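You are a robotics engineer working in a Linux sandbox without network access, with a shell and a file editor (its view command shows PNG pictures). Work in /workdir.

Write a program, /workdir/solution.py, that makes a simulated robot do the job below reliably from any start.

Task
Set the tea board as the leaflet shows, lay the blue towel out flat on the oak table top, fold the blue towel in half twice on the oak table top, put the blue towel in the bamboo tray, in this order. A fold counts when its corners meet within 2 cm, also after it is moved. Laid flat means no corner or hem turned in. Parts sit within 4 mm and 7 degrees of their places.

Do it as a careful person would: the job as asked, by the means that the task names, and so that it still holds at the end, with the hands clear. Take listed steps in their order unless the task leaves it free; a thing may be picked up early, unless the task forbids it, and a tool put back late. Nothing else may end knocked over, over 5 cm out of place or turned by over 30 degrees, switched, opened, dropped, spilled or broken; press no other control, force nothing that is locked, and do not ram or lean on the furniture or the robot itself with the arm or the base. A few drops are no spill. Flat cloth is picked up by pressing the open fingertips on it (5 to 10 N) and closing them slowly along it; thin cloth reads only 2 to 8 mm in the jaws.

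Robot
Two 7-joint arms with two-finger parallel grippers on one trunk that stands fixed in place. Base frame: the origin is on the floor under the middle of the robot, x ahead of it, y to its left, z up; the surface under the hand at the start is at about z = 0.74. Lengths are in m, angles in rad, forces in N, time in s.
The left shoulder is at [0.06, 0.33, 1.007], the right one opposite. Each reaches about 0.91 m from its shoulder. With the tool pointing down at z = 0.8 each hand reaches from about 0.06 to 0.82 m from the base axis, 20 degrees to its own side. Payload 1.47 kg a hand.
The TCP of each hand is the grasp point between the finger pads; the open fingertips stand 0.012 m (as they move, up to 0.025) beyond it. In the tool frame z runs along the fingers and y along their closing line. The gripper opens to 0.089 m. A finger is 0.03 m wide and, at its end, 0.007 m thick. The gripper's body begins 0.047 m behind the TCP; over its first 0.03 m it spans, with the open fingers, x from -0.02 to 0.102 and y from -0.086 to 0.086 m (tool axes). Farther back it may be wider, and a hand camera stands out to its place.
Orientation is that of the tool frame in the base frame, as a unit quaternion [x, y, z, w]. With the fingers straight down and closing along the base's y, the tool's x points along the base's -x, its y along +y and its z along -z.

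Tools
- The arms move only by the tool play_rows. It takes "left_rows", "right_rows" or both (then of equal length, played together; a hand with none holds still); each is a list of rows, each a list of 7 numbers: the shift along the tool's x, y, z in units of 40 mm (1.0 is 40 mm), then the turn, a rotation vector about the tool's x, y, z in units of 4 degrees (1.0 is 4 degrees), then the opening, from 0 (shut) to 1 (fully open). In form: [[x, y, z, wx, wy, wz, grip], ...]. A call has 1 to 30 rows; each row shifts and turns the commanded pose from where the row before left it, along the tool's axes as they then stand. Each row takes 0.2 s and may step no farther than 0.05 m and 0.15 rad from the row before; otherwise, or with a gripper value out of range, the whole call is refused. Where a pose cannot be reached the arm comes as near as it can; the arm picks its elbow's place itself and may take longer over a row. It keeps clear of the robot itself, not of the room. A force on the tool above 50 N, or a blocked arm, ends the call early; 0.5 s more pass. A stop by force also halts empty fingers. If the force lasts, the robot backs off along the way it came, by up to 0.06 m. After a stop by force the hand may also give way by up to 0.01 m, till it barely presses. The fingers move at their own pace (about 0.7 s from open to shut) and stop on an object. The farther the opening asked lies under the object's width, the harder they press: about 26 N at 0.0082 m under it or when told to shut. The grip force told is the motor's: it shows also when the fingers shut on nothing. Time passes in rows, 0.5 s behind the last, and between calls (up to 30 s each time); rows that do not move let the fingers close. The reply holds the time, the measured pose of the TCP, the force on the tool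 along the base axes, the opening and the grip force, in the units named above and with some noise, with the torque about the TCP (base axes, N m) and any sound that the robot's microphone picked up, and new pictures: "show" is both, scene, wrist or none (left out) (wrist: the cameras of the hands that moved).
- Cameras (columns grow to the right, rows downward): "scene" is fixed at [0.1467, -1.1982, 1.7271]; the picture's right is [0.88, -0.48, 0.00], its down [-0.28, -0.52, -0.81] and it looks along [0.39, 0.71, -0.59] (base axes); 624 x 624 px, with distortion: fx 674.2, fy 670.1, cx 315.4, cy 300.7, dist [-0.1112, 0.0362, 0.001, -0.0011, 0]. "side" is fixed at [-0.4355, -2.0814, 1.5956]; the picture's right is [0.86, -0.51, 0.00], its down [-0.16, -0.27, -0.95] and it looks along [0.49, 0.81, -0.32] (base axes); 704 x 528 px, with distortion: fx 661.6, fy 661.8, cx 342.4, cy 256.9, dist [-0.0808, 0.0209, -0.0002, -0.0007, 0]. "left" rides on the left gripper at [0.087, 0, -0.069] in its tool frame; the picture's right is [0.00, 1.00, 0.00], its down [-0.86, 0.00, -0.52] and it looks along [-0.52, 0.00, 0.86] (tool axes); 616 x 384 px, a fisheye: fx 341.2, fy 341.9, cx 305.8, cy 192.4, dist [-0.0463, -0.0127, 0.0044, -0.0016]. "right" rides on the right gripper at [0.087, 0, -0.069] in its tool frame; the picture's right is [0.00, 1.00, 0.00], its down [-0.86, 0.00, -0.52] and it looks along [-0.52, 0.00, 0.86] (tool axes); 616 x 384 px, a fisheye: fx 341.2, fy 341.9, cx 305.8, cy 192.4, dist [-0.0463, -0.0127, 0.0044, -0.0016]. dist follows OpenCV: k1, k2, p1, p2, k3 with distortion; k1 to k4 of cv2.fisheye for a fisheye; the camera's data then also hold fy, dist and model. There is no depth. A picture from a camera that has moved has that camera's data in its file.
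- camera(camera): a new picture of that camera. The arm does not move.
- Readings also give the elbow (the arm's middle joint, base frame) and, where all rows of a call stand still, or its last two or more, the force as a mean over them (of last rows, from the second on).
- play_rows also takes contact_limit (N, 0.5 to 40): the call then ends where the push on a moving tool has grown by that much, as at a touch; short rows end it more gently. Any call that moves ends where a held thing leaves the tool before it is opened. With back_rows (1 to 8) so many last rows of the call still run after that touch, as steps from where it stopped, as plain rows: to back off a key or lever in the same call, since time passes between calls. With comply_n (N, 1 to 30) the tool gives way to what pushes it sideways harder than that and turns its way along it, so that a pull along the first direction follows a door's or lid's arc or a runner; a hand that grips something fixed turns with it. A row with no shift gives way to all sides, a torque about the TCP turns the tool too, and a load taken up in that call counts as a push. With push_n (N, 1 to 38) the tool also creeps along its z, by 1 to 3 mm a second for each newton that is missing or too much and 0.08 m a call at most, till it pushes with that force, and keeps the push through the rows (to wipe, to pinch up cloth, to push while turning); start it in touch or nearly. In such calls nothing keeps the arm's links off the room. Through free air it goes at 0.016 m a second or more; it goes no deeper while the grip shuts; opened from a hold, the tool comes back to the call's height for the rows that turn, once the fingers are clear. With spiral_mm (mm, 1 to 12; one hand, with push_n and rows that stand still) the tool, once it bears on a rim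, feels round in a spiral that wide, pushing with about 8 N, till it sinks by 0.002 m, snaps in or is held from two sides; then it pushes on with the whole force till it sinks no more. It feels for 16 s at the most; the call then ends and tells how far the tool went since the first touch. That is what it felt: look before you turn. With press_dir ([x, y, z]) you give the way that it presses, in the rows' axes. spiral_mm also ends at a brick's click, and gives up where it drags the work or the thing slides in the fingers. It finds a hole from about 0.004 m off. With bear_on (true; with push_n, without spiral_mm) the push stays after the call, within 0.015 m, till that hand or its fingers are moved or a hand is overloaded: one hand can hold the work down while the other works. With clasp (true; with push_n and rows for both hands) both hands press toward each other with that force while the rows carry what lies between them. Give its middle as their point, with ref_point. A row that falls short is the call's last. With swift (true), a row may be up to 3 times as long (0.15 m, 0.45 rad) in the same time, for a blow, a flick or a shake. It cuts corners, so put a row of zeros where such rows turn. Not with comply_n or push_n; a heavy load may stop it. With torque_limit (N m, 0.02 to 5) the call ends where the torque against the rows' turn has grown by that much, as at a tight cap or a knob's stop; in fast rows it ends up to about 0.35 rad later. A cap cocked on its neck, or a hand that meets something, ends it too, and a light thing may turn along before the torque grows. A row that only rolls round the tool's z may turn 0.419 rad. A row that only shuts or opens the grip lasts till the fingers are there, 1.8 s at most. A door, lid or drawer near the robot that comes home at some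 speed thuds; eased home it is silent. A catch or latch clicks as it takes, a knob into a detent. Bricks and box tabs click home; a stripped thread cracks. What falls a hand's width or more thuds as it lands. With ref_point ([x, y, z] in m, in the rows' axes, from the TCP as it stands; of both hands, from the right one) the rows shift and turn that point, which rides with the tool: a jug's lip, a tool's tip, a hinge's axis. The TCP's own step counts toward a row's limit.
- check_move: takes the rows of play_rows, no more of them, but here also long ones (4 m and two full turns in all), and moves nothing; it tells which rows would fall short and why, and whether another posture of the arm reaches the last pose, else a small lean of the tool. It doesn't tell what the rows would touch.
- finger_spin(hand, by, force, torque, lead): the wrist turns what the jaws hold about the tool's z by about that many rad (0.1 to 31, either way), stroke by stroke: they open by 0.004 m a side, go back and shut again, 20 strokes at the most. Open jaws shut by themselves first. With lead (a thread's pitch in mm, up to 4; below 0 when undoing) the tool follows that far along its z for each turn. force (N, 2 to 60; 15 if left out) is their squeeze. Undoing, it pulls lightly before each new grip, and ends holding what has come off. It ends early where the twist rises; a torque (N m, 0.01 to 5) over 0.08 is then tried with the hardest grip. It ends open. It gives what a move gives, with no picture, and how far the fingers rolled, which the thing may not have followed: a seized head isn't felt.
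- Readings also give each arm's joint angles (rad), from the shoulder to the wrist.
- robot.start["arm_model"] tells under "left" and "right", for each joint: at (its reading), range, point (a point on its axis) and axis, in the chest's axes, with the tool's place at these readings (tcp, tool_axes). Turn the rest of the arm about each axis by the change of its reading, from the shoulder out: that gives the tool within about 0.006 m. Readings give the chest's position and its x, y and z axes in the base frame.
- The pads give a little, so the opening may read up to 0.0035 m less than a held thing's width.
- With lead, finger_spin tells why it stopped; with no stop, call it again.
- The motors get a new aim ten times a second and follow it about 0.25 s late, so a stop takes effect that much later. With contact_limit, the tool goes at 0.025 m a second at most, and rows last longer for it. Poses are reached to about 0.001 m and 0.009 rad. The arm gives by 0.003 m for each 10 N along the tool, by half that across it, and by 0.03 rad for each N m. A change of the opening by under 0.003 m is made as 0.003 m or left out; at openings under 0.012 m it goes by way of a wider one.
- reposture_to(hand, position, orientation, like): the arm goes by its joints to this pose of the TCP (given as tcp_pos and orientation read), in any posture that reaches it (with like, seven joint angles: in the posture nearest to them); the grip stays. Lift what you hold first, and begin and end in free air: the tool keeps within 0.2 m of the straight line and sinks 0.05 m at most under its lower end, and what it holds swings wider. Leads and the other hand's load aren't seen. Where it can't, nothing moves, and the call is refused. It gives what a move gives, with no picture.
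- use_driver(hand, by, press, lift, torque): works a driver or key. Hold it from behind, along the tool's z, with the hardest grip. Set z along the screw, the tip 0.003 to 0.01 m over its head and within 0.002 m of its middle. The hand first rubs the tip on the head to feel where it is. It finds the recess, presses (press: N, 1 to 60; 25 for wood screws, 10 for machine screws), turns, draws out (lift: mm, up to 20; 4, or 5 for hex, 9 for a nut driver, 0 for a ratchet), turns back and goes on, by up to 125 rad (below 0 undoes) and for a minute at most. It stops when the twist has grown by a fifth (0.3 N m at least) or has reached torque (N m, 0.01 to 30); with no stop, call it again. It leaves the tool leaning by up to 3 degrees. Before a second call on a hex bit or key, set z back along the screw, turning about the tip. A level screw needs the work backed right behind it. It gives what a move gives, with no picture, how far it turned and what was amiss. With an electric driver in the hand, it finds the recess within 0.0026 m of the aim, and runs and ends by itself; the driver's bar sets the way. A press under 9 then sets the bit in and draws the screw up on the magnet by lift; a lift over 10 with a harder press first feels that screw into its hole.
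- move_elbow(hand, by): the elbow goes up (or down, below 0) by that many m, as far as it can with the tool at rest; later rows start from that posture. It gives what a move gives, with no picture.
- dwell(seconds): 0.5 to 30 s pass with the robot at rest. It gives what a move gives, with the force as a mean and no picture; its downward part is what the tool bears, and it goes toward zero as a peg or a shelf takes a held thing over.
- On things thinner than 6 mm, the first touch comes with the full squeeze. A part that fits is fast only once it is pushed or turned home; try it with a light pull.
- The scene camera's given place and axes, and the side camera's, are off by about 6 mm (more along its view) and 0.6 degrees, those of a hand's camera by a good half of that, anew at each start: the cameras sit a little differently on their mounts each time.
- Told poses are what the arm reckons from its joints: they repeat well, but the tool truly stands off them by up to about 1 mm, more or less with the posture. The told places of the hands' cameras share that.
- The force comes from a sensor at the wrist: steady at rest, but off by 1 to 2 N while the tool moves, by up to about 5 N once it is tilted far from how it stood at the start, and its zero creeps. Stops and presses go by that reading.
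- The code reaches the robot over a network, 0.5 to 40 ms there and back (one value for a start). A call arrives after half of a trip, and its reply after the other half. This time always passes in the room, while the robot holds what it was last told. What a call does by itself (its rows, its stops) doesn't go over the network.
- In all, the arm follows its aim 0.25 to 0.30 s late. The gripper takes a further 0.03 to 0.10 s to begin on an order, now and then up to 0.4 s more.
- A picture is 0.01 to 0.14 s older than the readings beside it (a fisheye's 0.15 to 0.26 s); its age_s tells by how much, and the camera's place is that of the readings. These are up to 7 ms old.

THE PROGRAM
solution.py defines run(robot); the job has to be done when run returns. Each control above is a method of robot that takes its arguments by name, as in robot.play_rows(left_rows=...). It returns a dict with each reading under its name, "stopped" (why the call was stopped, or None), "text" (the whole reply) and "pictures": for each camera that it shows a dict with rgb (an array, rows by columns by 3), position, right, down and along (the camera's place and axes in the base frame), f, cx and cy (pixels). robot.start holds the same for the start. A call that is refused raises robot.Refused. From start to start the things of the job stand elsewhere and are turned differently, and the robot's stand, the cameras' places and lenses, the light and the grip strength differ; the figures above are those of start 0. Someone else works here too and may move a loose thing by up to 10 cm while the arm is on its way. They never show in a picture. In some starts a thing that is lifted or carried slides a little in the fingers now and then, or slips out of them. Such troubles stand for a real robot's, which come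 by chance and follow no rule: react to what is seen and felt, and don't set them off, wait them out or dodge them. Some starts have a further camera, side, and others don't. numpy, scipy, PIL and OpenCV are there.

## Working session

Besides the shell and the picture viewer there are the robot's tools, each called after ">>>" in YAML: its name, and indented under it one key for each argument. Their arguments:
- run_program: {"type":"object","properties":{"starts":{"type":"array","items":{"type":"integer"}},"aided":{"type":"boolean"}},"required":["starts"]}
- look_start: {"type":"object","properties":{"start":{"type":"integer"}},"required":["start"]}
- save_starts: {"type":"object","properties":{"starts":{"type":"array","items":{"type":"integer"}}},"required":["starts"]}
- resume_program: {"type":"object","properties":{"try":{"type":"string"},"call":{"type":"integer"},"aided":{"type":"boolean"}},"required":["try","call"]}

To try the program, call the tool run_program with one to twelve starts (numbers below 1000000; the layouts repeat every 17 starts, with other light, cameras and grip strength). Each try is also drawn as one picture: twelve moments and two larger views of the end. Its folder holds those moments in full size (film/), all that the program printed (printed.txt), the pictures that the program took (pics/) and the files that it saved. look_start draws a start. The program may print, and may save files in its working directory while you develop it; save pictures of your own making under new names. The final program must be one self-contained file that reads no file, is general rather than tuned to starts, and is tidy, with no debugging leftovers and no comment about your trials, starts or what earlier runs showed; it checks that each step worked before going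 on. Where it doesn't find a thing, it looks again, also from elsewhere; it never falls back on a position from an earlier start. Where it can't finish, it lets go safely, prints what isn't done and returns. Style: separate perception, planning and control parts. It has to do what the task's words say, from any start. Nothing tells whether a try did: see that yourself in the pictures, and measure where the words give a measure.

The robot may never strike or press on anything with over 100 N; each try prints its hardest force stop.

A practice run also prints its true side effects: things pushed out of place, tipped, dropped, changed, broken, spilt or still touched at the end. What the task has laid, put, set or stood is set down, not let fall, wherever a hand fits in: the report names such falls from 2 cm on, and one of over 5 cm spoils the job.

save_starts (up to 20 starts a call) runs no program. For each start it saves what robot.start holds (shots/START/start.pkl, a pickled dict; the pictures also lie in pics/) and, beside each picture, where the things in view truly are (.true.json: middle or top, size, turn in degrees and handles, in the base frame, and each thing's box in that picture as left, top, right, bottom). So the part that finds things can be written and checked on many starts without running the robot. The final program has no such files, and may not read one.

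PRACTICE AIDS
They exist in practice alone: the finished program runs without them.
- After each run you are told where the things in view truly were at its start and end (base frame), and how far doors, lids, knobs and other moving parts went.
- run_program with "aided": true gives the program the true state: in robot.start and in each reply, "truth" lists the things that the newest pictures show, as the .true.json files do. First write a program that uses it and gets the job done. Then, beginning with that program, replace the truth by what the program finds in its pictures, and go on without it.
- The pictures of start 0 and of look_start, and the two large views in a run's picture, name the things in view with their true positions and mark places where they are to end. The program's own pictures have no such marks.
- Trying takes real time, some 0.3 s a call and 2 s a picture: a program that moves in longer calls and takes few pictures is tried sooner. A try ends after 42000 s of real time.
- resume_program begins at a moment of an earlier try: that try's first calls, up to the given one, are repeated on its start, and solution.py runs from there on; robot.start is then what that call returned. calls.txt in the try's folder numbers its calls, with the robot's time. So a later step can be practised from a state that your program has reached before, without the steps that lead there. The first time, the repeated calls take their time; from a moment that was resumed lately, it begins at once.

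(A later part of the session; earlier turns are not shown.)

```bash
cd /workdir; cat parts/00_head.py parts/10_geometry.py parts/20_view.py parts/26_cloth_sight.py parts/50_control.py parts/60_station.py
```

```text
"""Set the tea board, then spread the towel, fold it twice and put it in the tray.

The file has four parts: geometry, perception (pictures -> places), planning
(places -> poses) and control (poses -> motion), followed by the job itself.
Lengths are in metres, angles in radians, places in the robot's base frame.
"""
import itertools
import math
from dataclasses import dataclass, field, replace

import cv2
import numpy as np
from scipy import ndimage, optimize
from scipy.spatial.transform import Rotation


# ---------------------------------------------------------------- geometry

TOOL_DOWN = np.diag([-1.0, 1.0, -1.0])
CAMERA_IN_TOOL = np.array([0.087, 0.0, -0.069])
CAMERA_TILT = 0.543                 # between the hand camera's axis and the fingers
CAMERA_AXES = np.array([[0.0, 1.0, 0.0], [-math.cos(CAMERA_TILT), 0.0, -math.sin(CAMERA_TILT)],
                        [-math.sin(CAMERA_TILT), 0.0, math.cos(CAMERA_TILT)]])      # right, down, along
MAX_OPENING = 0.089
SHOULDER = {"left": np.array([0.06, 0.33, 1.007]), "right": np.array([0.06, -0.33, 1.007])}
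OTHER = {"left": "right", "right": "left"}
UP = np.array([0.0, 0.0, 1.0])


def norm(v):
    return float(np.linalg.norm(v))


def unit(v):
    return np.asarray(v, float) / max(norm(v), 1e-9)


def heading(angle):
    return np.array([math.cos(angle), math.sin(angle)])


def angle_of(v):
    return math.atan2(v[1], v[0])


def left_of(v):
    return np.array([-v[1], v[0]])


def wrap(angle, period=2 * math.pi):
    return (angle + period / 2) % period - period / 2


def turned(points, angle):
    c, s = math.cos(angle), math.sin(angle)
    return np.asarray(points, float) @ np.array([[c, s], [-s, c]])


def at(xy, z):
    """Points of the plane, lifted to the height z."""
    xy = np.asarray(xy, float)[..., :2]
    return np.concatenate([xy, np.broadcast_to(z, xy.shape[:-1])[..., None]], -1)


@dataclass
class Pose:
    """A tool pose. With no lean the fingers point down; yaw is not wrapped.

    At yaw 0 the jaws close along y and the camera is on the robot's side.
    lean is the way that the fingers swing out, its length the angle.
    """
    p: np.ndarray
    yaw: float
    lean: np.ndarray = field(default_factory=lambda: np.zeros(2))

    @property
    def axes(self):
        swing = Rotation.from_rotvec([self.lean[1], -self.lean[0], 0.0])
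        return (swing * Rotation.from_euler("z", self.yaw)).as_matrix() @ TOOL_DOWN

    @staticmethod
    def from_axes(p, axes, yaw_near):
        lean = unit(axes[:2, 2]) * math.acos(np.clip(-axes[2, 2], -1, 1))
        twist = Pose(p, 0.0, lean).axes.T @ axes
        yaw = -math.atan2(twist[1, 0], twist[0, 0])
        return Pose(np.array(p, float), yaw_near + wrap(yaw - yaw_near), lean)

    def toward(self, other, t):
        return Pose(self.p + t * (other.p - self.p), self.yaw + t * (other.yaw - self.yaw),
                    self.lean + t * (other.lean - self.lean))

    def at_height(self, z):
        return replace(self, p=at(self.p, z))

    def shifted(self, by):
        return replace(self, p=self.p + by)


def finger_reach(opening):
    """How far the fingertips stand beyond the TCP; they swing out as they close."""
    return float(np.interp(opening, [0.0, 0.03, 0.05, 0.07, MAX_OPENING], [0.025, 0.0248, 0.0228, 0.0185, 0.012]))


# ---------------------------------------------------------------- perception: pictures

class View:
    """One picture of a hand camera, with its lens model and colours relative to the oak."""

    def __init__(self, picture, pose, opening, mount):
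        self.told_axes, self.told_place = CAMERA_AXES @ pose.axes.T, pose.p + pose.axes @ CAMERA_IN_TOOL
        self.focal = np.array([picture["f"], picture.get("fy", picture["f"])])
        self.middle = np.array([picture["cx"], picture["cy"]])
        self.lens = np.array(picture["dist"], float)
        self.remount(mount)
        self.rgb = np.asarray(picture["rgb"], np.float32)
        self.clear = self._clear_of_fingers(opening)
        logs = np.log(cv2.GaussianBlur(self.rgb, (0, 0), 0.6) + 6)
        tones = np.dstack([logs[..., 1], logs[..., 0] - logs[..., 1], logs[..., 1] - logs[..., 2]])
        self.tones = (tones - self._oak_tone(tones)).astype(np.float32)

    def remount(self, mount):
        """Corrects the told place by a shift and a turn along the camera's own axes."""
        self.place = self.told_place + mount[:3] @ self.told_axes
        self.axes = Rotation.from_rotvec(mount[3:]).as_matrix() @ self.told_axes

    def project(self, points):
        return self._through_lens((np.asarray(points, float) - self.place) @ self.axes.T)

    def sample(self, points, image=None):
        """The tones (lightness, red over green, green over blue) at points, and which are in view."""
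        pixels = self.project(points).astype(np.float32)
        shape = pixels.shape[:-1]
        grid = pixels.reshape(-1, shape[-1] if shape else 1, 2)
        image = self.tones if image is None else image
        values = cv2.remap(image, grid, None, cv2.INTER_LINEAR, borderMode=cv2.BORDER_REPLICATE)
        seen = cv2.remap(self.clear, grid, None, cv2.INTER_NEAREST)
        return values.reshape(shape + image.shape[2:]), seen.reshape(shape) > 0

    def slide_to(self, points, z):
        """Moves points along their lines of sight to the height z."""
        rays = np.asarray(points, float) - self.place
        return self.place + rays * ((z - self.place[2]) / rays[..., 2])[..., None]

    def _through_lens(self, q):
        r = np.maximum(np.hypot(q[..., 0], q[..., 1]), 1e-9)
        angle = np.minimum(np.arctan2(r, q[..., 2]), 1.4)
        bent = angle * np.polyval([*self.lens[3::-1], 1.0], angle * angle)
        return q[..., :2] * (bent / r)[..., None] * self.focal + self.middle

    def _clear_of_fingers(self, opening):
        height, width = self.rgb.shape[:2]
        clear = np.zeros((height, width), np.uint8)
        clear[2:-2, 2:-2] = 1
        rows, columns = np.mgrid[:height, :width]
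        clear[np.hypot(columns - self.middle[0], rows - self.middle[1]) > 335] = 0
        tip = finger_reach(opening)
        for side in (-1, 1):
            for thick, low, high in ((0.009, tip + 0.002, tip - 0.03), (0.013, tip - 0.012, tip - 0.04),
                                     (0.03, tip - 0.032, tip - 0.07)):
                corners = np.array(list(itertools.product(
                    (-0.017, 0.018), side * (opening / 2 + np.array([-0.002, thick])), (low, high))))
                pixels = self._through_lens((corners - CAMERA_IN_TOOL) @ CAMERA_AXES.T)
                cv2.fillConvexPoly(clear, cv2.convexHull(np.round(pixels).astype(np.int32)), 0)
        return clear

    def _oak_tone(self, tones):
        """The commonest strongly yellow-brown tone of the picture."""
        usable = tones[self.clear > 0][::7]
        warm = usable[(usable[:, 1] + usable[:, 2] > 0.3) & (usable[:, 2] > 0.5 * usable[:, 1])
                      & (usable[:, 1] > 0)]
        warm = warm if len(warm) > 100 else usable
        warm = warm[warm[:, 0] >= np.percentile(warm[:, 0], 30)]
        return np.median(warm[warm[:, 2] >= np.percentile(warm[:, 2], 30)], axis=0)



# ---------------------------------------------------------------- perception: the towel

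SIDE = 0.295
CHECK = SIDE / 6            # from one stripe to the next


@dataclass
class Corner:
    """Where two straight stretches of the outline meet; sides are their ways from there."""
    index: int
    point: np.ndarray
    sides: np.ndarray
    missing: float          # how far the cloth stays short of the point
    chance: float           # that it is one of the towel's own four


@dataclass
class Frame:
    """The four straight edges of a spread or folded towel. Corners go counterclockwise; gaps tell
    how far the cloth stays short of each, and ragged how far the outline strays from the edges."""
    corners: np.ndarray
    gaps: np.ndarray
    ragged: float

    @property
    def sides(self):
        return np.linalg.norm(np.roll(self.corners, -1, 0) - self.corners, axis=1)

    def facing(self, way):
        """The edge that faces a way best; an edge has the number of its first corner."""
        edges = np.roll(self.corners, -1, 0) - self.corners
        return int(np.argmax(edges @ left_of(heading(way)) / self.sides))

    def between(self, edge, share):
        """The ends of a line from an edge to the opposite one, at a share of that edge's length."""
        a, b, c, d = np.roll(self.corners, -edge, 0)
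        return a + share * (b - a), d + share * (c - d)


class Cloth:
    """The towel as one picture shows it, mapped onto the plane of the table."""

    STEP = 0.0015
    PACE = 0.002            # between the points of the outline

    def __init__(self, view, z, near):
        self.low = np.asarray(near[:2]) - 0.36
        self.grid = plane_grid(self.low, self.low + 0.72, self.STEP)
        self.tones, self.seen = view.sample(at(self.grid, z + 0.002))
        blue = ndimage.binary_opening(self.seen & (self.tones[..., 2] < -0.6), np.ones((2, 2)))
        pale = self.seen & (self.tones[..., 2] < -0.25) & (ndimage.distance_transform_edt(~blue) * self.STEP < 0.012)
        self.mask = ndimage.binary_fill_holes(biggest_patch(ndimage.binary_opening(pale, np.ones((3, 3)))))
        self.area = self.mask.sum() * self.STEP ** 2
        self.found = self.area > 0.003
        self.whole = self.found and bool(self.seen[ndimage.binary_dilation(self.mask, np.ones((5, 5)))].all())
        self.middle = self.grid[self.mask].mean(0) if self.found else np.asarray(near[:2])
        if self.found:
            self.red = self.tones[..., 0] + self.tones[..., 1]
            inside = ndimage.distance_transform_edt(self.mask) * self.STEP > 0.0095
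            self.slopes = [ndimage.gaussian_filter(self.red, 1.0, order=order) * inside for order in ((1, 0), (0, 1))]
            self.outline = self._outline()
            self.along = self._chords(-7, 7)
            self.inward = turned(self.along, math.pi / 2)
            self.hem, self.level = self._look_inward()
            self.corners = self._corners()
            self.frame = self._frame()

    def at(self, image, points):
        cells = (np.asarray(points) - self.low) / self.STEP
        return ndimage.map_coordinates(image, np.moveaxis(cells, -1, 0), order=1, mode="nearest")

    def stretch(self, first, last):
        """The indices of the outline from first to last, counterclockwise."""
        return np.arange(first, first + (last - first) % len(self.outline) + 1) % len(self.outline)

    def bends(self, reach):
        """How far the outline turns to the left at each point, judged over reach points to either side."""
        before, after = self._chords(-reach, 0), self._chords(0, reach)
        return wrap(np.arctan2(after[:, 1], after[:, 0]) - np.arctan2(before[:, 1], before[:, 0]))

    def _chords(self, first, last):
        chords = np.roll(self.outline, -last, 0) - np.roll(self.outline, -first, 0)
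        return chords / np.maximum(np.linalg.norm(chords, axis=1, keepdims=True), 1e-9)

    def _outline(self):
        """Evenly spaced points round the cloth, counterclockwise."""
        line = max(cv2.findContours(self.mask.astype(np.uint8), cv2.RETR_EXTERNAL, cv2.CHAIN_APPROX_NONE)[0], key=len)
        line = ndimage.gaussian_filter1d(self.low + line[:, 0, ::-1] * self.STEP, 1.0, axis=0, mode="wrap")
        line = np.vstack([line, line[:1]])
        run = np.append(0, np.cumsum(np.linalg.norm(np.diff(line, axis=0), axis=1)))
        marks = np.arange(0, run[-1], self.PACE)
        return np.stack([np.interp(marks, run, line[:, k]) for k in (0, 1)], -1)

    def _look_inward(self):
        """How much each point of the outline looks like a hem, and how level the cloth lies there.

        The stripes meet a hem squarely and keep a check's width from it; at a fold they don't.
        Level cloth is of a deeper blue than sloping cloth.
        """
        points = self.outline[:, None] + np.linspace(0.011, 0.034, 9)[:, None] * self.inward[:, None]
        across = sum(self.at(slope, points) * self.inward[:, k:k + 1] for k, slope in enumerate(self.slopes))
        crossings = ndimage.uniform_filter1d((across ** 2).mean(1), 21, mode="wrap")
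        depth = ndimage.minimum_filter(ndimage.uniform_filter(self.tones[..., 1] + self.tones[..., 2], 3), 5)
        deepest = np.percentile(depth[self.mask], 10)
        level = np.clip(1 - (self.at(depth, points) - deepest) / 0.35, 0, 1).mean(1)
        return 1 / (1 + (crossings / 0.002) ** 2), ndimage.uniform_filter1d(level, 15, mode="wrap")

    def _corners(self):
        bends, count, corners = self.bends(16), len(self.outline), []
        for i in np.flatnonzero((bends == ndimage.maximum_filter1d(bends, 25, mode="wrap")) & (bends > 0.95)):
            arms = [self.outline[(i + sign * np.arange(6, 23)) % count] for sign in (1, -1)]
            sides = np.array([unit(arm[-5:].mean(0) - arm[:5].mean(0)) for arm in arms])
            angle = math.atan2(sides[1] @ left_of(sides[0]), sides[0] @ sides[1])
            if 0.4 < angle < 2.2:
                first, second = arms[0].mean(0), arms[1].mean(0)
                point = first + sides[0] * np.linalg.solve(sides.T, second - first)[0]
                missing = np.linalg.norm(self.outline - point, axis=1).min()
                corners.append(Corner(int(i), point, sides, missing, self._chance(point, sides, angle, missing)))
        return corners

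    def _chance(self, point, sides, angle, missing):
        """The towel's own corners are square and sharp, stick far out, and are plain blue up to
        the first stripe."""
        patch = point + plane_grid((0, 0), (0.057, 0.057), 0.002) @ sides
        red = self.at(self.red, patch)
        stripe = max(line[21:28].max() - line[6:17].max() for line in (red[:, 5:17].mean(1), red[5:17].mean(0)))
        pattern = np.hypot(*(self.at(slope, patch[5:16, 5:16]) for slope in self.slopes)).mean()
        out = norm(point - self.middle) / np.linalg.norm(self.outline - self.middle, axis=1).max()
        odds = (2.3 * stripe - 1.3 * math.log(pattern + 0.005) - 190 * missing - 2.1 * abs(angle - math.pi / 2)
                + 3.9 * out - 6.8)
        return 1 / (1 + math.exp(-odds))

    def _frame(self):
        """None, unless the cloth is roughly a rectangle."""
        box = cv2.boxPoints(cv2.minAreaRect((self.outline * 1000).astype(np.float32))).astype(float) / 1000
        box = box if (box[2] - box[1]) @ left_of(box[1] - box[0]) > 0 else box[::-1]
        if self.area < 0.8 * norm(box[1] - box[0]) * norm(box[2] - box[1]):
            return None
        normals, offsets = [], []
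        for a, b in zip(box, np.roll(box, -1, 0)):
            inward = left_of(unit(b - a))
            on_edge = (abs((self.outline - (a + b) / 2) @ unit(b - a)) < 0.38 * norm(b - a)) & (self.inward @ inward > 0.6)
            if on_edge.sum() < 10:
                return None
            line = cv2.fitLine(self.outline[on_edge].astype(np.float32), cv2.DIST_L1, 0, 1e-4, 1e-3).ravel().astype(float)
            normals.append(left_of(line[:2]) * np.sign(left_of(line[:2]) @ inward))
            offsets.append(normals[-1] @ line[2:])
        corners = np.array([np.linalg.solve([normals[i - 1], normals[i]], [offsets[i - 1], offsets[i]]) for i in range(4)])
        gaps = np.linalg.norm(self.outline[:, None] - corners, axis=-1).min(0)
        return Frame(corners, gaps, float(abs((self.outline @ np.transpose(normals) - offsets).min(1)).max()))

    def halfway(self, first, last):
        """The middle of the cloth itself between points on opposite hems. It lies at the edge
        of the middle stripe, on the side of the hem that has a stripe of its own."""
        way, middle = unit(last - first), (first + last) / 2
        band = np.linspace(-0.018, 0.018, 19)[:, None] * left_of(way)
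        shifts = np.arange(-0.02, 0.0201, 0.0005)
        teeth = shifts[:, None] + CHECK * np.arange(-1, 2)
        stripes = np.median(self.at(self.red, middle + teeth[..., None, None] * way + band), -1).sum(1)
        stripe = shifts[np.argmax(ndimage.gaussian_filter1d(stripes, 5.0, mode="nearest"))]
        blueness = self.tones[..., 0] - self.tones[..., 2]
        rim = np.arange(0.0, 0.0101, 0.001)[:, None, None] * way
        pale = [np.median(self.at(blueness, end + inward * rim + band), -1).max() for end, inward in ((first, 1), (last, -1))]
        return middle + (stripe + 0.003 * np.sign(pale[1] - pale[0])) * way

    def is_open(self):
        """Whether it lies in one layer, but for creases and curled corners."""
        return bool(self.whole and self.frame and self.area > 0.925 * SIDE ** 2 and self.frame.sides.min() > SIDE - 0.026
                    and self.frame.ragged < 0.017)

    def is_flat(self, leeway=0.0075):
        return (self.is_open() and self.area > 0.97 * SIDE ** 2 and self.frame.sides.min() > SIDE - 1.5 * leeway
                and max(self.frame.ragged, self.frame.gaps.max()) < leeway)

    def misfit(self, length, width):
        """How far it is from a rectangle of that size. A layer that is out of line adds to the size."""
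        if not (self.whole and self.frame):
            return math.inf
        sides = self.frame.sides
        return max(self.frame.ragged / 2, min(abs(sides - np.roll([length, width] * 2, shift)).max() for shift in (0, 1)))

    def moved(self, view, place, radius, z):
        """How far the outline round a place lies from where a closer view shows it."""
        near = np.linalg.norm(self.outline - place, axis=1) < radius
        offsets = np.arange(-0.02, 0.0201, 0.001)
        tones, seen = view.sample(at(self.outline[near, None] + offsets[:, None] * self.inward[near, None], z + 0.002))
        wrong = np.sum(((tones[..., 2] < -0.25) != (offsets > 0)) & seen, 1)[seen.mean(1) > 0.7] * 0.001
        return float(np.percentile(wrong, 65)) if len(wrong) else 0.0

# ---------------------------------------------------------------- control

class Arms:
    """Turns poses into rows, and keeps the newest readings."""

    ROW_TIME = 0.2
    ROW_TURN = 0.145

    def __init__(self, robot):
        self.robot = robot
        self.reading = robot.start
        self.yaw = {"left": 0.0, "right": 0.0}
        self.grip = {hand: min(1.0, self.opening(hand) / MAX_OPENING) for hand in self.yaw}

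    def pose(self, hand):
        axes = Rotation.from_quat(self.reading[hand + "_orientation"]).as_matrix()
        return Pose.from_axes(self.reading[hand + "_tcp_pos"], axes, self.yaw[hand])

    def opening(self, hand):
        return self.reading[hand + "_opening"]

    def force(self, hand):
        return np.array(self.reading[hand + "_force"])

    def move(self, paths, speed=0.22, openings=None, rest=0, **options):
        """Takes the hands through their waypoints together; True if nothing stopped them."""
        tracks = {hand: [self.pose(hand)] for hand in paths}
        for goals in zip(*paths.values()):
            legs = [(tracks[hand][-1], goal) for hand, goal in zip(paths, goals)]
            count = max(self._rows_needed(a, b, speed) for a, b in legs)
            for hand, (a, b) in zip(paths, legs):
                tracks[hand] += [a.toward(b, (i + 1) / count) for i in range(count)]
        for hand, width in (openings or {}).items():
            self.grip[hand] = float(np.clip(width / MAX_OPENING, 0, 1))
        tracks = {hand: track + track[-1:] * rest for hand, track in tracks.items()}
        grips = {hand: [self.grip[hand]] * (len(track) - 1) for hand, track in tracks.items()}
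        return self.play(tracks, grips, **options)

    def go(self, hand, *waypoints, opening=None, **options):
        openings = None if opening is None else {hand: opening}
        return self.move({hand: waypoints}, openings=openings, **options)

    def jaws(self, openings, rows=1, before=0, after=0, shift=np.zeros(3), **options):
        """Changes the openings evenly over some rows, while the hands rest or move by shift."""
        tracks, grips = {}, {}
        for hand, width in openings.items():
            first, last = self.grip[hand], float(np.clip(width / MAX_OPENING, 0, 1))
            shares = np.clip(np.arange(-before, rows + after + 1) / rows, 0, 1)
            grips[hand] = [float(np.clip(first + share * (last - first), 0, 1)) for share in shares[1:]]
            tracks[hand] = [self.pose(hand).shifted(share * shift) for share in shares]
            self.grip[hand] = last
        return self.play(tracks, grips, **options)

    def play(self, tracks, grips, **options):
        """Plays tracks of poses. Where an arm falls short, it tries again with its elbow raised."""
        done, total, setbacks = 0, len(next(iter(grips.values()))), 0
        while done < total:
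            end = min(done + 30, total)
            rows = {hand + "_rows": [self._row(a, b, grip) for a, b, grip in
                                     zip(track[done:end], track[done + 1:], grips[hand][done:])]
                    for hand, track in tracks.items()}
            self.reading = self.robot.play_rows(**rows, **options)
            reached = {hand: self._follow(hand, track, done, end) for hand, track in tracks.items()}
            if self.reading["stopped"]:
                return False
            short = [hand for hand in tracks if hand + " hand out of reach" in self.reading["text"]]
            if short:
                setbacks += 1
                if setbacks > 2:
                    return False
                for hand in short:
                    self.raise_elbow(hand, 0.0)
                end = min(min(reached.values()), total - 1)
                if not self._rejoin({hand: track[end] for hand, track in tracks.items()}):
                    return False
            done = end
        return True

    def raise_elbow(self, hand, leeway=0.13):
        """Turning the hand makes the elbow drift sideways and down; this brings it back."""
        pose = self.pose(hand)
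        wrist = pose.p - 0.247 * pose.axes[:, 2] - SHOULDER[hand]
        elbow = np.array(self.reading[hand + "_elbow"]) - SHOULDER[hand]
        if abs(elbow[:2] @ left_of(unit(wrist[:2]))) > leeway:
            self.reading = self.robot.move_elbow(hand=hand, by=0.25)

    def wound_up(self, hand):
        return max(abs(angle) for angle in self.reading[hand + "_joint angles"][0:5:2]) > 2.2

    def reposture(self, hand, pose):
        """Goes to a pose in free air by the joints, into an easy posture."""
        try:
            self.reading = self.robot.reposture_to(
                hand=hand, position=pose.p.tolist(), orientation=Rotation.from_matrix(pose.axes).as_quat().tolist(),
                like=easy_posture(hand, pose))
        except self.robot.Refused:
            return False
        self.yaw[hand] = pose.yaw
        return True

    def _follow(self, hand, track, first, last):
        """The index of the pose that the hand has come to; it also tells the yaw's whole turns."""
        here = self.pose(hand)
        index = min(range(last, first - 1, -1),
                    key=lambda i: norm(track[i].p - here.p) + 0.1 * abs(wrap(track[i].yaw - here.yaw)))
        self.yaw[hand] = track[index].yaw
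        return index

    def _rejoin(self, poses):
        rows = {}
        for hand, goal in poses.items():
            steps = [self.pose(hand).toward(goal, t) for t in np.linspace(0, 1, 5)]
            rows[hand + "_rows"] = [self._row(a, b, self.grip[hand]) for a, b in zip(steps, steps[1:])]
        self.reading = self.robot.play_rows(**rows)
        return not self.reading["stopped"] and "out of reach" not in self.reading["text"]

    def _rows_needed(self, a, b, speed):
        turn = abs(b.yaw - a.yaw) + norm(b.lean - a.lean)
        return max(1, math.ceil(norm(b.p - a.p) / (speed * self.ROW_TIME) - 0.02), math.ceil(turn / self.ROW_TURN))

    @staticmethod
    def _row(a, b, grip):
        shift = a.axes.T @ (b.p - a.p) / 0.04
        turn = Rotation.from_matrix(a.axes.T @ b.axes).as_rotvec() / math.radians(4)
        return [float(v) for v in (*shift, *turn, grip)]


# ---------------------------------------------------------------- the robot at its table

class Unfinished(Exception):
    """A step that could not be done."""


class Station:
    """The arms, their cameras and what is known of the table."""

    TRAVEL = 0.2            # height over the table at which an empty hand is above everything

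    def __init__(self, robot):
        self.robot = robot
        self.arms = Arms(robot)
        self.mounts = {"left": np.zeros(6), "right": np.zeros(6)}
        self.z = 0.74
        self.table = TableMap()

    def view(self, hand):
        picture = self.robot.camera(camera=hand)["pictures"][hand]
        return View(picture, self.arms.pose(hand), self.arms.opening(hand), self.mounts[hand])

    def travel(self, poses, openings=None, rest=0, ceiling=None):
        """Moves empty hands to poses, by way of a height that clears the things on the table."""
        level = self.z + (ceiling or self.TRAVEL)
        for _ in range(2):
            starts = {hand: self.arms.pose(hand) for hand in poses}
            far = any(norm((pose.p - starts[hand].p)[:2]) > 0.02 or abs(pose.yaw - starts[hand].yaw) > 0.2
                      for hand, pose in poses.items())
            stops = [stop for stop in (starts, poses) if far and min(pose.p[2] for pose in stop.values()) < level - 0.005]
            ways = {hand: [stop[hand].at_height(max(level, stop[hand].p[2])) for stop in stops] + [pose]
                    for hand, pose in poses.items()}
            if self.arms.move(ways, speed=0.24, openings=openings, rest=rest):
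                for hand in poses:
                    self.arms.raise_elbow(hand)
                return True
            for hand in poses:
                self.unwind(hand)
        return False

    def unwind(self, hand):
        """Draws an empty hand back into free air and gives its arm an easy posture there."""
        here, home = self.arms.pose(hand), self.home(hand)
        self.arms.go(hand, here.at_height(max(here.p[2], home.p[2])))
        self.arms.go(hand, replace(self.arms.pose(hand), p=(here.p + home.p) / 2).at_height(home.p[2]))
        self.arms.reposture(hand, home)

    def home(self, hand, aside=0.0):
        place = np.array([0.36, SHOULDER[hand][1] + math.copysign(aside, SHOULDER[hand][1]), self.z + 0.3])
        return Pose(place, allowed_yaw(hand, place, self.arms.pose(hand).yaw))

    def look_from(self, hand, pose, opening=None, ceiling=None):
        self.travel({hand: pose}, None if opening is None else {hand: opening}, rest=2, ceiling=ceiling)
        return self.view(hand)
```

```bash
cd /workdir; cat dev/wrap.py dev/exp12.py dev/exp13.py; cat dev/stage.py dev/tr.py; cat build.sh
```

```text
import os, time, json, pickle, glob as _glob, traceback, builtins
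T0 = time.time()
START = int(os.getcwd().split('start')[-1].split('_')[0]) if 'start' in os.getcwd() else -1
np.set_printoptions(suppress=True, precision=4, linewidth=200)
def print(*a):
    with open('log.txt', 'a') as f: builtins.print(*a, file=f)
class Spy:
    def __init__(s, robot):
        s.r = robot; s.start = robot.start; s.Refused = robot.Refused; s.n = 0; s.last = robot.start; s.truth = robot.start.get('truth'); s.station = None; s.cloth = False
    def __getattr__(s, name):
        def call(**kw):
            s.n += 1
            r = getattr(s.r, name)(**kw)
            if r.get('truth'): s.truth = r['truth']
            who = [f.name for f in traceback.extract_stack()[:-1] if f.name not in ('call', 'play', 'move', 'go', '<module>', 'run', '<listcomp>')][-3:]
            if name == 'camera' and kw['camera'] in ('scene', 'side'):
                pass
            elif name == 'camera':
                f = sorted(_glob.glob('pics/*.png'))[-1]
                h = kw['camera']
                json.dump({'opening': s.last.get(h + '_opening'), 'tcp': s.last.get(h + '_tcp_pos'), 'quat': s.last.get(h + '_orientation'), 'truth': r.get('truth'), 'who': who, 'call': s.n,
                           'mount': list(s.station.mounts[h]) if s.station and h in s.station.mounts else None, 'z': s.station.z if s.station else 0.74}, open(f[:-4] + '.meta', 'w'))
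                with open('trace.txt', 'a') as o: o.write('%d camera %s %s\n' % (s.n, f, '/'.join(who)))
            elif 'time' in r:
                s.last = r
                line = '%d t=%.1f real=%.0f %s %s' % (s.n, r['time'], time.time() - T0, '/'.join(who), (r['stopped'] or '')[:110])
                for h in ('left', 'right'):
                    if h + '_rows' in kw or kw.get('hand') == h:
                        line += ' | %s %s F%s op%.4f M%s ff%.0f q %s' % (h[0], r[h + '_tcp_pos'], r[h + '_force'], r[h + '_opening'], r[h + '_moment'], r[h + '_finger_force'], ' '.join('%.1f' % q for q in r[h + '_joint angles']))
                extra = [l for l in r['text'].split('\n') if not l.startswith(('left_', 'right_', 'chest', 'time', 'left joints', 'right joints', 'stopped'))]
                if extra and name != 'move_elbow': line += ' !! ' + ' '.join(extra)[:200]
                t = s.towel()
                if t and s.cloth: line += '\n        towel %s open %.2f top %.3f' % (t['own_corners'], t['lies_open'], t['top_z'])
                with open('trace.txt', 'a') as o: o.write(line + '\n')
            return r
        return call
    def towel(s):
        for t in s.truth or []:
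            if 'towel' in t['name']: return t
def tea_errors(truth):
    get = lambda n: [t for t in truth if t['name'] == n]
    if not get('tea board'): return 'no board'
    b = get('tea board')[0]; B = Board(at(b['centre'][:2], 0.74), math.radians(b['yaw'])); out = []
    for n in ('clay teapot', 'tea infuser', 'teapot lid'):
        for t in get(n): out.append('%s %.1f z%.3f t%s' % (n[-3:], 1000 * norm(np.array(t['centre'][:2]) - B.point(POT_SEAT)[:2]), t['foot_top_z'][0], t['tilt']) + (' yaw%d' % np.degrees(wrap(math.radians(t['yaw'] - b['yaw']))) if 'clay' in n else ''))
    for t in get('tea cup'): out.append('cup %.1f z%.3f t%s' % (1000 * min(norm(np.array(t['centre'][:2]) - B.point(s)[:2]) for s in CUP_SEATS), t['foot_top_z'][0], t['tilt']))
    return ' | '.join(out)
def save_state(towel, spy):
    st, tea = towel.station, towel.tea
    os.makedirs('state', exist_ok=True)
    pickle.dump({'mounts': st.mounts, 'top': st.table.top, 'seen': st.table.seen, 'oak': st.table.oak, 'other': st.table.other, 'creases': towel.creases, 'spines': towel.spines, 'yaw': dict(st.arms.yaw), 'grip': dict(st.arms.grip), 'board': (tea.board.middle, tea.board.yaw),
                 'placed': [(t.kind.name, t.foot, t.spout) for t in tea.placed], 'tray': towel.tray and (towel.tray.middle, towel.tray.yaw), 'place': towel.place,
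                 'last': {k: v for k, v in spy.last.items() if k not in ('pictures', 'truth')}}, open('state/%d.pkl' % spy.n, 'wb'))
def load_state(path, spy):
    d = pickle.load(open(path, 'rb')); spy.start = spy.last = {**d['last'], **{k: v for k, v in spy.start.items() if k != 'stopped'}}
    st = Station(spy); spy.station = st; tea = TeaSet(st)
    st.mounts = d['mounts']; st.table.top, st.table.seen = d['top'], d['seen']; st.arms.yaw, st.arms.grip = d['yaw'], d['grip']
    tea.board = Board(*d['board']); tea.placed = [Thing({k.name: k for k in (POT, INFUSER, LID, CUP)}[n], f, 1.0, s) for n, f, s in d['placed']]
    towel = Towel(st, tea); towel.tray = d['tray'] and Tray(*d['tray']); towel.place = d['place']
    st.table.oak, st.table.other = d.get('oak', d['top'] * 1.0), d.get('other', (d['seen'] & ~d['top']) * 1.0); towel.creases = d.get('creases', []); towel.spines = d.get('spines', [])
    return st, tea, towel
def towel_text(spy):
    t = spy.towel()
    if not t: return 'no truth'
    C = np.array(t['own_corners']); d = lambda i, j: 1000 * norm(C[i] - C[j])
    return 'open %.2f top %.3f  d01 %.0f d12 %.0f d23 %.0f d30 %.0f d02 %.0f d13 %.0f %s' % (t['lies_open'], t['top_z'], d(0, 1), d(1, 2), d(2, 3), d(3, 0), d(0, 2), d(1, 3), C.round(3).tolist())
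def watch(towel, spy):
    look, take, H = towel.look, towel.take, towel.hands
    def looked():
        c = look(); save_state(towel, spy); F = c.frame
        print('LOOK call %d t %.0f real %.0f area %.2f whole %d open %d flat %d %s |' % (spy.n, spy.last['time'], time.time() - T0, c.area / SIDE ** 2, c.whole, c.is_open(), c.is_flat(),
              'sides %s gaps %s rag %.0f' % (np.round(F.sides * 1000).astype(int), np.round(F.gaps * 1000).astype(int), F.ragged * 1000) if F else ''), towel_text(spy))
        return c
    def taken(grasp, cloth, *a):
        ok = take(grasp, cloth, *a)
        print('  TAKE', ok, 'turn %.2f merit %.3f' % (grasp.turn, grasp.merit), {h: (k.point.round(3).tolist(), round(math.degrees(k.inward)), round(float(grasp.yaws[h]), 2), towel.arms.opening(h)) for h, k in grasp.holds.items()})
        return ok
    def logged(obj, name, text):
        f = getattr(obj, name)
        def g(*a, **kw):
            r = f(*a, **kw); print('   ', name, r, text(*a)); return r
        setattr(obj, name, g)
    towel.look, towel.take = looked, taken
    logged(H, 'smooth', lambda g: '%s %s' % ({h: (k.point.round(3).tolist(), round(math.degrees(k.inward))) for h, k in g.holds.items()}, towel_text(spy)))
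    logged(H, 'hang', lambda lay, *a: 'lay %s way %d merit %.3f %s' % (lay.middle.round(3), math.degrees(lay.way), lay.merit, towel_text(spy)))
    logged(H, 'lay_down', lambda *a: towel_text(spy))
    logged(H, 'pinch', lambda *a: '')
    logged(towel, 'still_there', lambda *a: '')
def finish(towel, spy, cloth, first=0, last=3):
    if first == 0: towel.spines = []
    for name, step, size in (('FOLD1', towel.first_fold, (SIDE, SIDE / 2)), ('FOLD2', towel.second_fold, (SIDE / 2, SIDE / 2)), ('STOWED', towel.stow, (SIDE / 2, SIDE / 2)))[first:last]:
        ok, cloth = towel.advance(cloth, step, name == 'STOWED')
        print(name, ok, 'call', spy.n, 'misfit %.1f' % (1000 * cloth.misfit(*size)), towel_text(spy))
        if not ok or not cloth.frame: break
    return cloth
def run(robot):
    spy = Spy(robot)
    st, tea, towel = load_state('/workdir/runs/019_start167/state/62.pkl', spy); spy.cloth = True; watch(towel, spy)
    towel.spine = 0.0
    try:
        finish(towel, spy, towel.look(), 1)
    except Exception as e:
        print(traceback.format_exc()); builtins.print('FAILED', repr(e))
    print('real', time.time() - T0)
def run(robot):
    spy = Spy(robot); st = Station(spy); spy.station = st
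    tea = TeaSet(st)
    try:
        if 'mock' in os.getcwd(): MOCK_TEA(tea)
        else: tea.run()
        print('RESULT', tea_errors(spy.truth), 'real', time.time() - T0)
        spy.cloth = True
        towel = Towel(st, tea); watch(towel, spy)
        look = towel.look
        def limited():
            if time.time() - T0 > 5400: raise Unfinished('time')
            return look()
        towel.look = limited
        cloth = towel.look()
        for rnd in range(2 if 'mock' in os.getcwd() else 4):
            k = START // 17 + rnd
            towel.OPENINGS = [0.06, [0.07, 0.06][k // 2 % 2], [0.045, 0.045, 0.045, 0.035][k % 4]]
            towel.INSET = [0.045, 0.035, 0.045][k % 3]
            towel.EDGES = [lambda s: [s[-1] + math.pi], lambda s: [s[-1]], lambda s: [s[0] + math.pi], lambda s: [s[-1] + math.pi]][k % 4]
            print('VARIANT', towel.OPENINGS, towel.INSET, ['E2', 'spine2', 'E1', 'E2'][k % 4])
            cloth = finish(towel, spy, towel.spread(cloth, rnd > 0))
            if time.time() - T0 > 4400: break
    except Exception as e:
        print(traceback.format_exc() if not isinstance(e, Unfinished) else ''); print('FAILED', repr(e))
    print('real', time.time() - T0)
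"""usage: stage.py NAME RUN... : compact trace of the calls that led to each NAME line"""
import sys, re, subprocess, glob
name = sys.argv[1]
for pat in sys.argv[2:]:
  for d in sorted(glob.glob('/workdir/runs/' + pat)):
    run = d.split('/')[-1]; L = open(d + '/log.txt').read().split('\n'); looks = []
    for l in L:
        if l.startswith('LOOK'): looks.append(int(l.split()[2]))
        if l.startswith('VARIANT'): var = l[8:]
        if l.startswith(name + ' True'):
            print('==', run, var if 'var' in dir() else '')
            out = subprocess.run(['python3', '/workdir/dev/tr.py', run, str(looks[-2]), str(looks[-1])], capture_output=True, text=True).stdout.split('\n')
            print('\n'.join(re.sub(r' F-?0 ', ' ', o)[4:] for o in out if o and not o.split()[1] in ('let_go_', 'approach', 'pinch') and not ('jaws' in o and ('op29' in o or 'op30' in o))))
import sys, re, numpy as np
run, a, b = sys.argv[1], int(sys.argv[2]), int(sys.argv[3])
L = open(f'/workdir/runs/{run}/trace.txt').read().split('\n'); last = None
for l, nx in zip(L, L[1:]):
    if not l[:1].isdigit() or not a <= int(l.split()[0]) <= b or ' camera ' in l or 'travel' in l: continue
    w = l.split(); s = '%s %-9s' % (w[0], w[3].split('/')[-1])
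    for h, p, F, op in re.findall(r'\| (\w) (\[.*?\]) F(\[.*?\]) op([\d.]+)', l):
        s += ' %s(%d %d %d) F%.0f op%.1f' % (h, *(np.array(eval(p)) * 1000 - [0, 0, 740]), eval(F)[2], float(op) * 1000)
    if nx.startswith('   '):
        C = np.array(eval(nx[nx.index('[['):nx.index(']]') + 2])) * 1000 - [0, 0, 740]
        t = ' '.join('(%d %d %d)' % tuple(np.round(c)) for c in C) + ' top%d' % round(float(nx.split()[-1]) * 1000 - 740)
        if t == last and 'stopped' not in l and '!!' not in l and 'jaws' not in l: continue
        s += ' | ' + t; last = t
    if 'stopped' in l: s += ' STOP ' + l[l.index('stopped'):][8:60]
    if '!!' in l: s += ' ' + l[l.index('!!'):][:140]
    print(s)
#!/bin/bash
# usage: build.sh dev/expN.py
cd /workdir && cat parts/*.py dev/wrap.py "$@" > solution.py && python3 -c "import ast;ast.parse(open('solution.py').read())" && wc -l solution.py
```

```bash
cd /workdir; grep -h -E "^(FOLD|STOW|VARIANT)" runs/020_start167/log.txt; for s in 210 228 248 267 288 304 309 325 353 357 399; do echo == $s; grep -h -E "^(FOLD|STOW|VARIANT)" runs/021_start$s/log.txt | cut -c1-110; done; ls runs/020_start167 runs/020_start167/pics
```

```text
FOLD2 True misfit 8.3 open 0.26 top 0.762  d01 2 d12 4 d23 14 d30 16 d02 6 d13 14 [[0.328, 0.072, 0.743], [0.33, 0.072, 0.744], [0.333, 0.071, 0.746], [0.34, 0.082, 0.741]]
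STOWED True misfit 15.2 open 0.25 top 0.766  d01 5 d12 7 d23 18 d30 20 d02 11 d13 20 [[0.316, 0.271, 0.747], [0.312, 0.272, 0.749], [0.307, 0.277, 0.748], [0.318, 0.291, 0.746]]
== 210
VARIANT [0.06, 0.07, 0.045] 0.045 E2
FOLD1 True call 200 misfit 15.1 open 0.50 top 0.766  d01 12 d12 293 d23 28 d30 292 d02 289 d13 296 [[0.373, -0
FOLD2 True call 212 misfit 19.1 open 0.27 top 0.787  d01 10 d12 30 d23 38 d30 18 d02 24 d13 23 [[0.353, 0.068,
STOWED True call 224 misfit 19.4 open 0.23 top 0.781  d01 9 d12 53 d23 65 d30 26 d02 51 d13 28 [[0.323, 0.303,
VARIANT [0.06, 0.07, 0.045] 0.035 spine2
== 228
VARIANT [0.06, 0.07, 0.045] 0.035 spine2
FOLD1 False call 290 misfit 147.0 open 1.00 top 0.754  d01 299 d12 288 d23 284 d30 279 d02 415 d13 399 [[0.382
VARIANT [0.06, 0.06, 0.045] 0.045 E1
== 248
VARIANT [0.06, 0.06, 0.045] 0.045 E1
FOLD1 True call 223 misfit 22.0 open 0.48 top 0.767  d01 296 d12 7 d23 293 d30 10 d02 303 d13 286 [[0.372, 0.1
FOLD2 True call 235 misfit 27.3 open 0.26 top 0.777  d01 7 d12 26 d23 20 d30 33 d02 23 d13 38 [[0.357, 0.049, 
STOWED True call 248 misfit 21.2 open 0.25 top 0.778  d01 9 d12 34 d23 16 d30 25 d02 28 d13 32 [[0.302, 0.419,
VARIANT [0.06, 0.06, 0.035] 0.045 E2
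== 267
VARIANT [0.06, 0.06, 0.035] 0.045 E2
FOLD1 True call 169 misfit 12.3 open 0.49 top 0.766  d01 6 d12 291 d23 5 d30 293 d02 296 d13 288 [[0.371, -0.0
FOLD2 True call 181 misfit 37.5 open 0.28 top 0.776  d01 35 d12 11 d23 12 d30 35 d02 42 d13 10 [[0.352, 0.036,
STOWED True call 194 misfit inf open 0.37 top 0.802  d01 51 d12 279 d23 40 d30 251 d02 281 d13 244 [[0.4, 0.42
VARIANT [0.06, 0.07, 0.045] 0.035 E2
FOLD1 True call 264 misfit 11.5 open 0.48 top 0.764  d01 6 d12 293 d23 8 d30 294 d02 297 d13 290 [[0.372, 0.22
FOLD2 True call 276 misfit inf open 0.28 top 0.786  d01 141 d12 258 d23 117 d30 14 d02 120 d13 149 [[0.356, 0.
VARIANT [0.06, 0.07, 0.045] 0.045 spine2
== 288
VARIANT [0.06, 0.07, 0.045] 0.035 E2
FOLD1 True call 172 misfit 12.9 open 0.47 top 0.766  d01 8 d12 293 d23 21 d30 283 d02 301 d13 275 [[0.422, -0.
FOLD2 True call 184 misfit 18.0 open 0.26 top 0.789  d01 17 d12 29 d23 32 d30 17 d02 35 d13 17 [[0.407, 0.004,
STOWED True call 197 misfit 30.8 open 0.25 top 0.781  d01 26 d12 30 d23 25 d30 8 d02 18 d13 23 [[0.48, 0.358, 
VARIANT [0.06, 0.07, 0.045] 0.045 spine2
== 304
VARIANT [0.06, 0.07, 0.045] 0.045 spine2
== 309
VARIANT [0.06, 0.06, 0.045] 0.045 E1
FOLD1 True call 192 misfit 6.6 open 0.52 top 0.757  d01 293 d12 12 d23 290 d30 25 d02 305 d13 278 [[0.505, 0.3
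FOLD2 True call 205 misfit 13.3 open 0.28 top 0.766  d01 24 d12 14 d23 15 d30 23 d02 19 d13 22 [[0.285, 0.262,
STOWED True call 218 misfit inf open 0.29 top 0.781  d01 29 d12 186 d23 190 d30 28 d02 208 d13 37 [[0.401, 0.5
VARIANT [0.06, 0.06, 0.035] 0.035 E2
FOLD1 True call 298 misfit 3.5 open 0.50 top 0.762  d01 288 d12 10 d23 279 d30 10 d02 288 d13 279 [[0.508, 0.3
== 325
VARIANT [0.06, 0.06, 0.035] 0.035 E2
FOLD1 True call 201 misfit 4.4 open 0.52 top 0.748  d01 295 d12 8 d23 296 d30 6 d02 302 d13 289 [[0.321, 0.162
FOLD2 True call 213 misfit 26.2 open 0.27 top 0.770  d01 6 d12 26 d23 14 d30 28 d02 26 d13 30 [[0.353, -0.008,
STOWED True call 226 misfit 30.8 open 0.29 top 0.767  d01 84 d12 32 d23 41 d30 14 d02 55 d13 69 [[0.238, 0.291
VARIANT [0.06, 0.07, 0.045] 0.045 E2
== 353
VARIANT [0.06, 0.07, 0.045] 0.045 E2
FOLD1 True call 196 misfit 12.9 open 0.47 top 0.763  d01 13 d12 291 d23 9 d30 296 d02 297 d13 290 [[0.46, 0.14
FOLD2 True call 208 misfit 22.2 open 0.27 top 0.778  d01 34 d12 36 d23 11 d30 8 d02 18 d13 34 [[0.417, 0.035, 
STOWED True call 220 misfit 35.7 open 0.26 top 0.798  d01 56 d12 38 d23 14 d30 53 d02 66 d13 36 [[0.406, 0.318
VARIANT [0.06, 0.07, 0.045] 0.045 spine2
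== 357
VARIANT [0.06, 0.07, 0.045] 0.045 spine2
FOLD1 True call 200 misfit 17.0 open 0.49 top 0.766  d01 14 d12 293 d23 21 d30 291 d02 306 d13 278 [[0.464, -0
FOLD2 True call 213 misfit 11.8 open 0.25 top 0.778  d01 16 d12 13 d23 5 d30 9 d02 10 d13 12 [[0.447, -0.031, 
STOWED True call 225 misfit 35.4 open 0.26 top 0.787  d01 36 d12 13 d23 10 d30 42 d02 48 d13 11 [[0.431, 0.147
VARIANT [0.06, 0.06, 0.045] 0.035 E1
== 399
VARIANT [0.06, 0.06, 0.035] 0.045 E2
FOLD1 True call 202 misfit 3.8 open 0.49 top 0.758  d01 293 d12 16 d23 296 d30 3 d02 297 d13 292 [[0.373, 0.1,
FOLD2 True call 214 misfit 6.1 open 0.25 top 0.765  d01 16 d12 13 d23 11 d30 5 d02 7 d13 19 [[0.341, -0.036, 0
STOWED True call 227 misfit inf open 0.35 top 0.789  d01 138 d12 133 d23 268 d30 11 d02 269 d13 137 [[0.339, 0
VARIANT [0.06, 0.07, 0.045] 0.045 E2
FOLD1 True call 298 misfit 10.5 open 0.48 top 0.763  d01 280 d12 26 d23 295 d30 5 d02 298 d13 278 [[0.377, 0.1
FOLD2 True call 310 misfit 21.5 open 0.27 top 0.769  d01 22 d12 27 d23 18 d30 32 d02 14 d13 39 [[0.34, -0.048,
runs/020_start167:
calls.txt
film
film.png
log.txt
pics
printed.txt
solution.py
state
trace.txt

runs/020_start167/pics:
243_right.json
243_right.png
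245_right.json
245_right.meta
245_right.png
247_left.json
247_left.meta
247_left.png
257_right.json
257_right.meta
257_right.png
259_left.json
259_left.meta
259_left.png
269_right.json
269_right.meta
269_right.png
```

```bash
cd /workdir; python3 dev/stage.py FOLD1 '021_start325' '021_start399' '021_start248' '021_start267'| cut -c1-200; python3 dev/stage.py FOLD2 '020*' '021_start399' | cut -c1-200; python3 dev/stage.py STOWED '020*' | cut -c1-200
```

```text
== 021_start325 [0.06, 0.06, 0.035] 0.035 E2
carry     l(240 131 169) op2.4 r(241 -111 170) op2.4 | (241 162 26) (240 -134 29) (229 -140 28) (237 157 29) top173
carry     l(449 129 34) op2.4 r(449 -109 35) op2.4 | (322 162 4) (322 -133 3) (322 -140 6) (319 156 3) top39
let_go    l(484 129 104) F-1 op29.6 r(485 -109 105) op29.6 | (321 162 4) (322 -133 3) (321 -140 7) (319 156 3) top8
== 021_start399 [0.06, 0.06, 0.035] 0.045 E2
carry     l(289 74 168) op2.3 r(291 -165 169) op3.4 | (301 99 32) (294 -188 33) (291 -196 29) (290 98 28) top171
carry     l(498 73 34) op2.3 r(500 -162 35) F-1 op3.0 | (373 100 1) (386 -193 7) (372 -197 2) (370 99 1) top36
let_go    l(533 73 105) op29.6 r(535 -163 105) F-1 op30.4 | (373 100 1) (385 -193 8) (370 -197 4) (370 99 1) top18
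== 021_start399 [0.06, 0.07, 0.045] 0.045 E2
touch_down l(512 80 24) op59.7 r(514 -161 25) F-1 op60.0 | (653 109 3) (645 -167 1) (370 -191 1) (369 105 2) top9
carry     l(290 75 169) op2.3 r(290 -165 170) op3.4 | (305 101 31) (288 -178 43) (293 -195 32) (292 100 30) top173
carry     l(500 73 34) op2.3 r(500 -162 34) F-2 op3.0 | (377 104 1) (391 -176 5) (372 -194 7) (373 101 2) top38
let_go    l(534 73 105) op29.6 r(535 -162 104) F-1 op30.4 | (377 104 1) (390 -176 5) (371 -194 5) (373 101 2) top23
== 021_start248 [0.06, 0.06, 0.045] 0.045 E1
carry     l(291 139 169) op3.2 r(289 -101 168) op2.5 | (307 164 28) (288 -127 28) (286 -132 25) (296 158 32) top171
carry     l(500 139 33) op3.2 r(499 -97 35) op2.5 | (372 171 1) (372 -125 2) (370 -132 3) (370 161 2) top37
let_go    l(535 139 104) F-1 op30.5 r(534 -97 106) F-1 op29.5 | (372 171 1) (371 -125 2) (370 -132 3) (370 161 1) top27
== 021_start267 [0.06, 0.06, 0.035] 0.045 E2
touch_down l(501 193 23) F1 op59.5 r(509 -49 23) op59.5 | (657 -67 1) (363 -75 1) (355 212 1) (641 219 1) top7
carry     l(290 193 169) op2.5 r(291 -43 169) op3.2 | (292 -73 26) (277 -69 29) (282 220 26) (284 211 29) top173
carry     l(499 190 34) F1 op2.5 r(500 -43 35) op3.2 | (372 -77 2) (372 -71 5) (371 221 5) (374 217 3) top37
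let_go    l(534 189 104) op29.5 r(533 -44 106) op30.5 | (371 -76 2) (371 -71 5) (369 220 5) (372 217 3) top26
== 021_start267 [0.06, 0.07, 0.045] 0.035 E2
carry     l(291 195 169) op3.5 r(291 -45 169) op2.5 | (285 223 28) (288 217 26) (293 -71 29) (291 -68 29) top172
carry     l(499 193 35) op3.2 r(499 -43 35) op2.5 | (373 226 5) (377 222 3) (378 -71 3) (371 -68 1) top37
let_go    l(534 194 106) op30.5 r(533 -44 106) op29.5 | (372 226 5) (376 222 4) (378 -71 3) (371 -68 1) top24
== 020_start167 
uch_down l(408 44 46) op70.5 | (373 197 1) (373 -99 1) (369 -105 1) (369 191 9) top23
ws      l(410 42 27) F7 op3.5 | (352 156 1) (359 -68 1) (357 -70 2) (350 147 8) top35
rry     l(399 -17 168) op3.5 | (324 -24 38) (331 -30 36) (337 -35 35) (341 -8 39) top176
rry     l(401 190 35) op3.5 | (328 73 3) (330 72 5) (334 72 6) (340 83 1) top40
et_go    l(400 225 106) op29.5 | (328 72 3) (330 72 4) (333 71 6) (340 82 1) top22
== 021_start399 [0.06, 0.06, 0.035] 0.045 E2
touch_down l(414 -48 49) F1 op59.7 | (373 100 1) (385 -193 8) (370 -197 4) (370 99 1) top18
jaws      l(414 -49 26) F8 op3.4 | (370 68 1) (376 -164 8) (360 -164 4) (367 67 1) top33
carry     l(388 -118 168) op3.4 | (348 -125 25) (353 -131 29) (344 -136 26) (344 -115 27) top173
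carry     l(391 89 34) op3.4 | (341 -36 5) (354 -38 13) (341 -40 12) (340 -32 4) top38
let_go    l(390 125 104) F-1 op29.6 | (341 -36 5) (354 -39 13) (341 -40 11) (340 -32 3) top25
== 021_start399 [0.06, 0.07, 0.045] 0.045 E2
touch_down l(414 -45 47) op69.5 | (377 104 1) (390 -176 5) (371 -194 5) (373 101 2) top23
touch_down l(414 -45 22) op69.5 | (377 104 1) (390 -176 5) (371 -194 5) (373 101 1) top23
jaws      l(416 -46 26) F7 op7.6 | (365 75 1) (383 -156 8) (367 -162 7) (367 69 5) top33
carry     l(388 -117 169) op3.0 | (337 -121 17) (358 -132 24) (332 -127 32) (342 -109 26) top173
carry     l(389 90 34) op3.0 | (340 -48 2) (357 -42 14) (332 -37 5) (326 -20 6) top37
== 020_start167 
ouch_down l(400 67 49) op56.8 | (328 72 3) (330 72 4) (333 71 6) (340 82 1) top22
ouch_down l(401 66 25) F2 op56.8 | (327 72 4) (329 71 6) (332 71 7) (338 82 1) top34
aws      l(408 88 30) F5 op4.0 | (343 79 34) (340 81 35) (336 81 33) (350 78 4) top55
arry     l(380 509 178) op3.5 | (320 484 182) (315 484 186) (309 489 184) (331 473 158) top203
arry     l(381 302 45) op3.5 | (318 280 39) (312 281 40) (309 282 36) (325 293 7) top67
et_go    l(379 267 115) op29.5 | (316 271 7) (312 272 9) (307 277 8) (318 291 6) top26
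```

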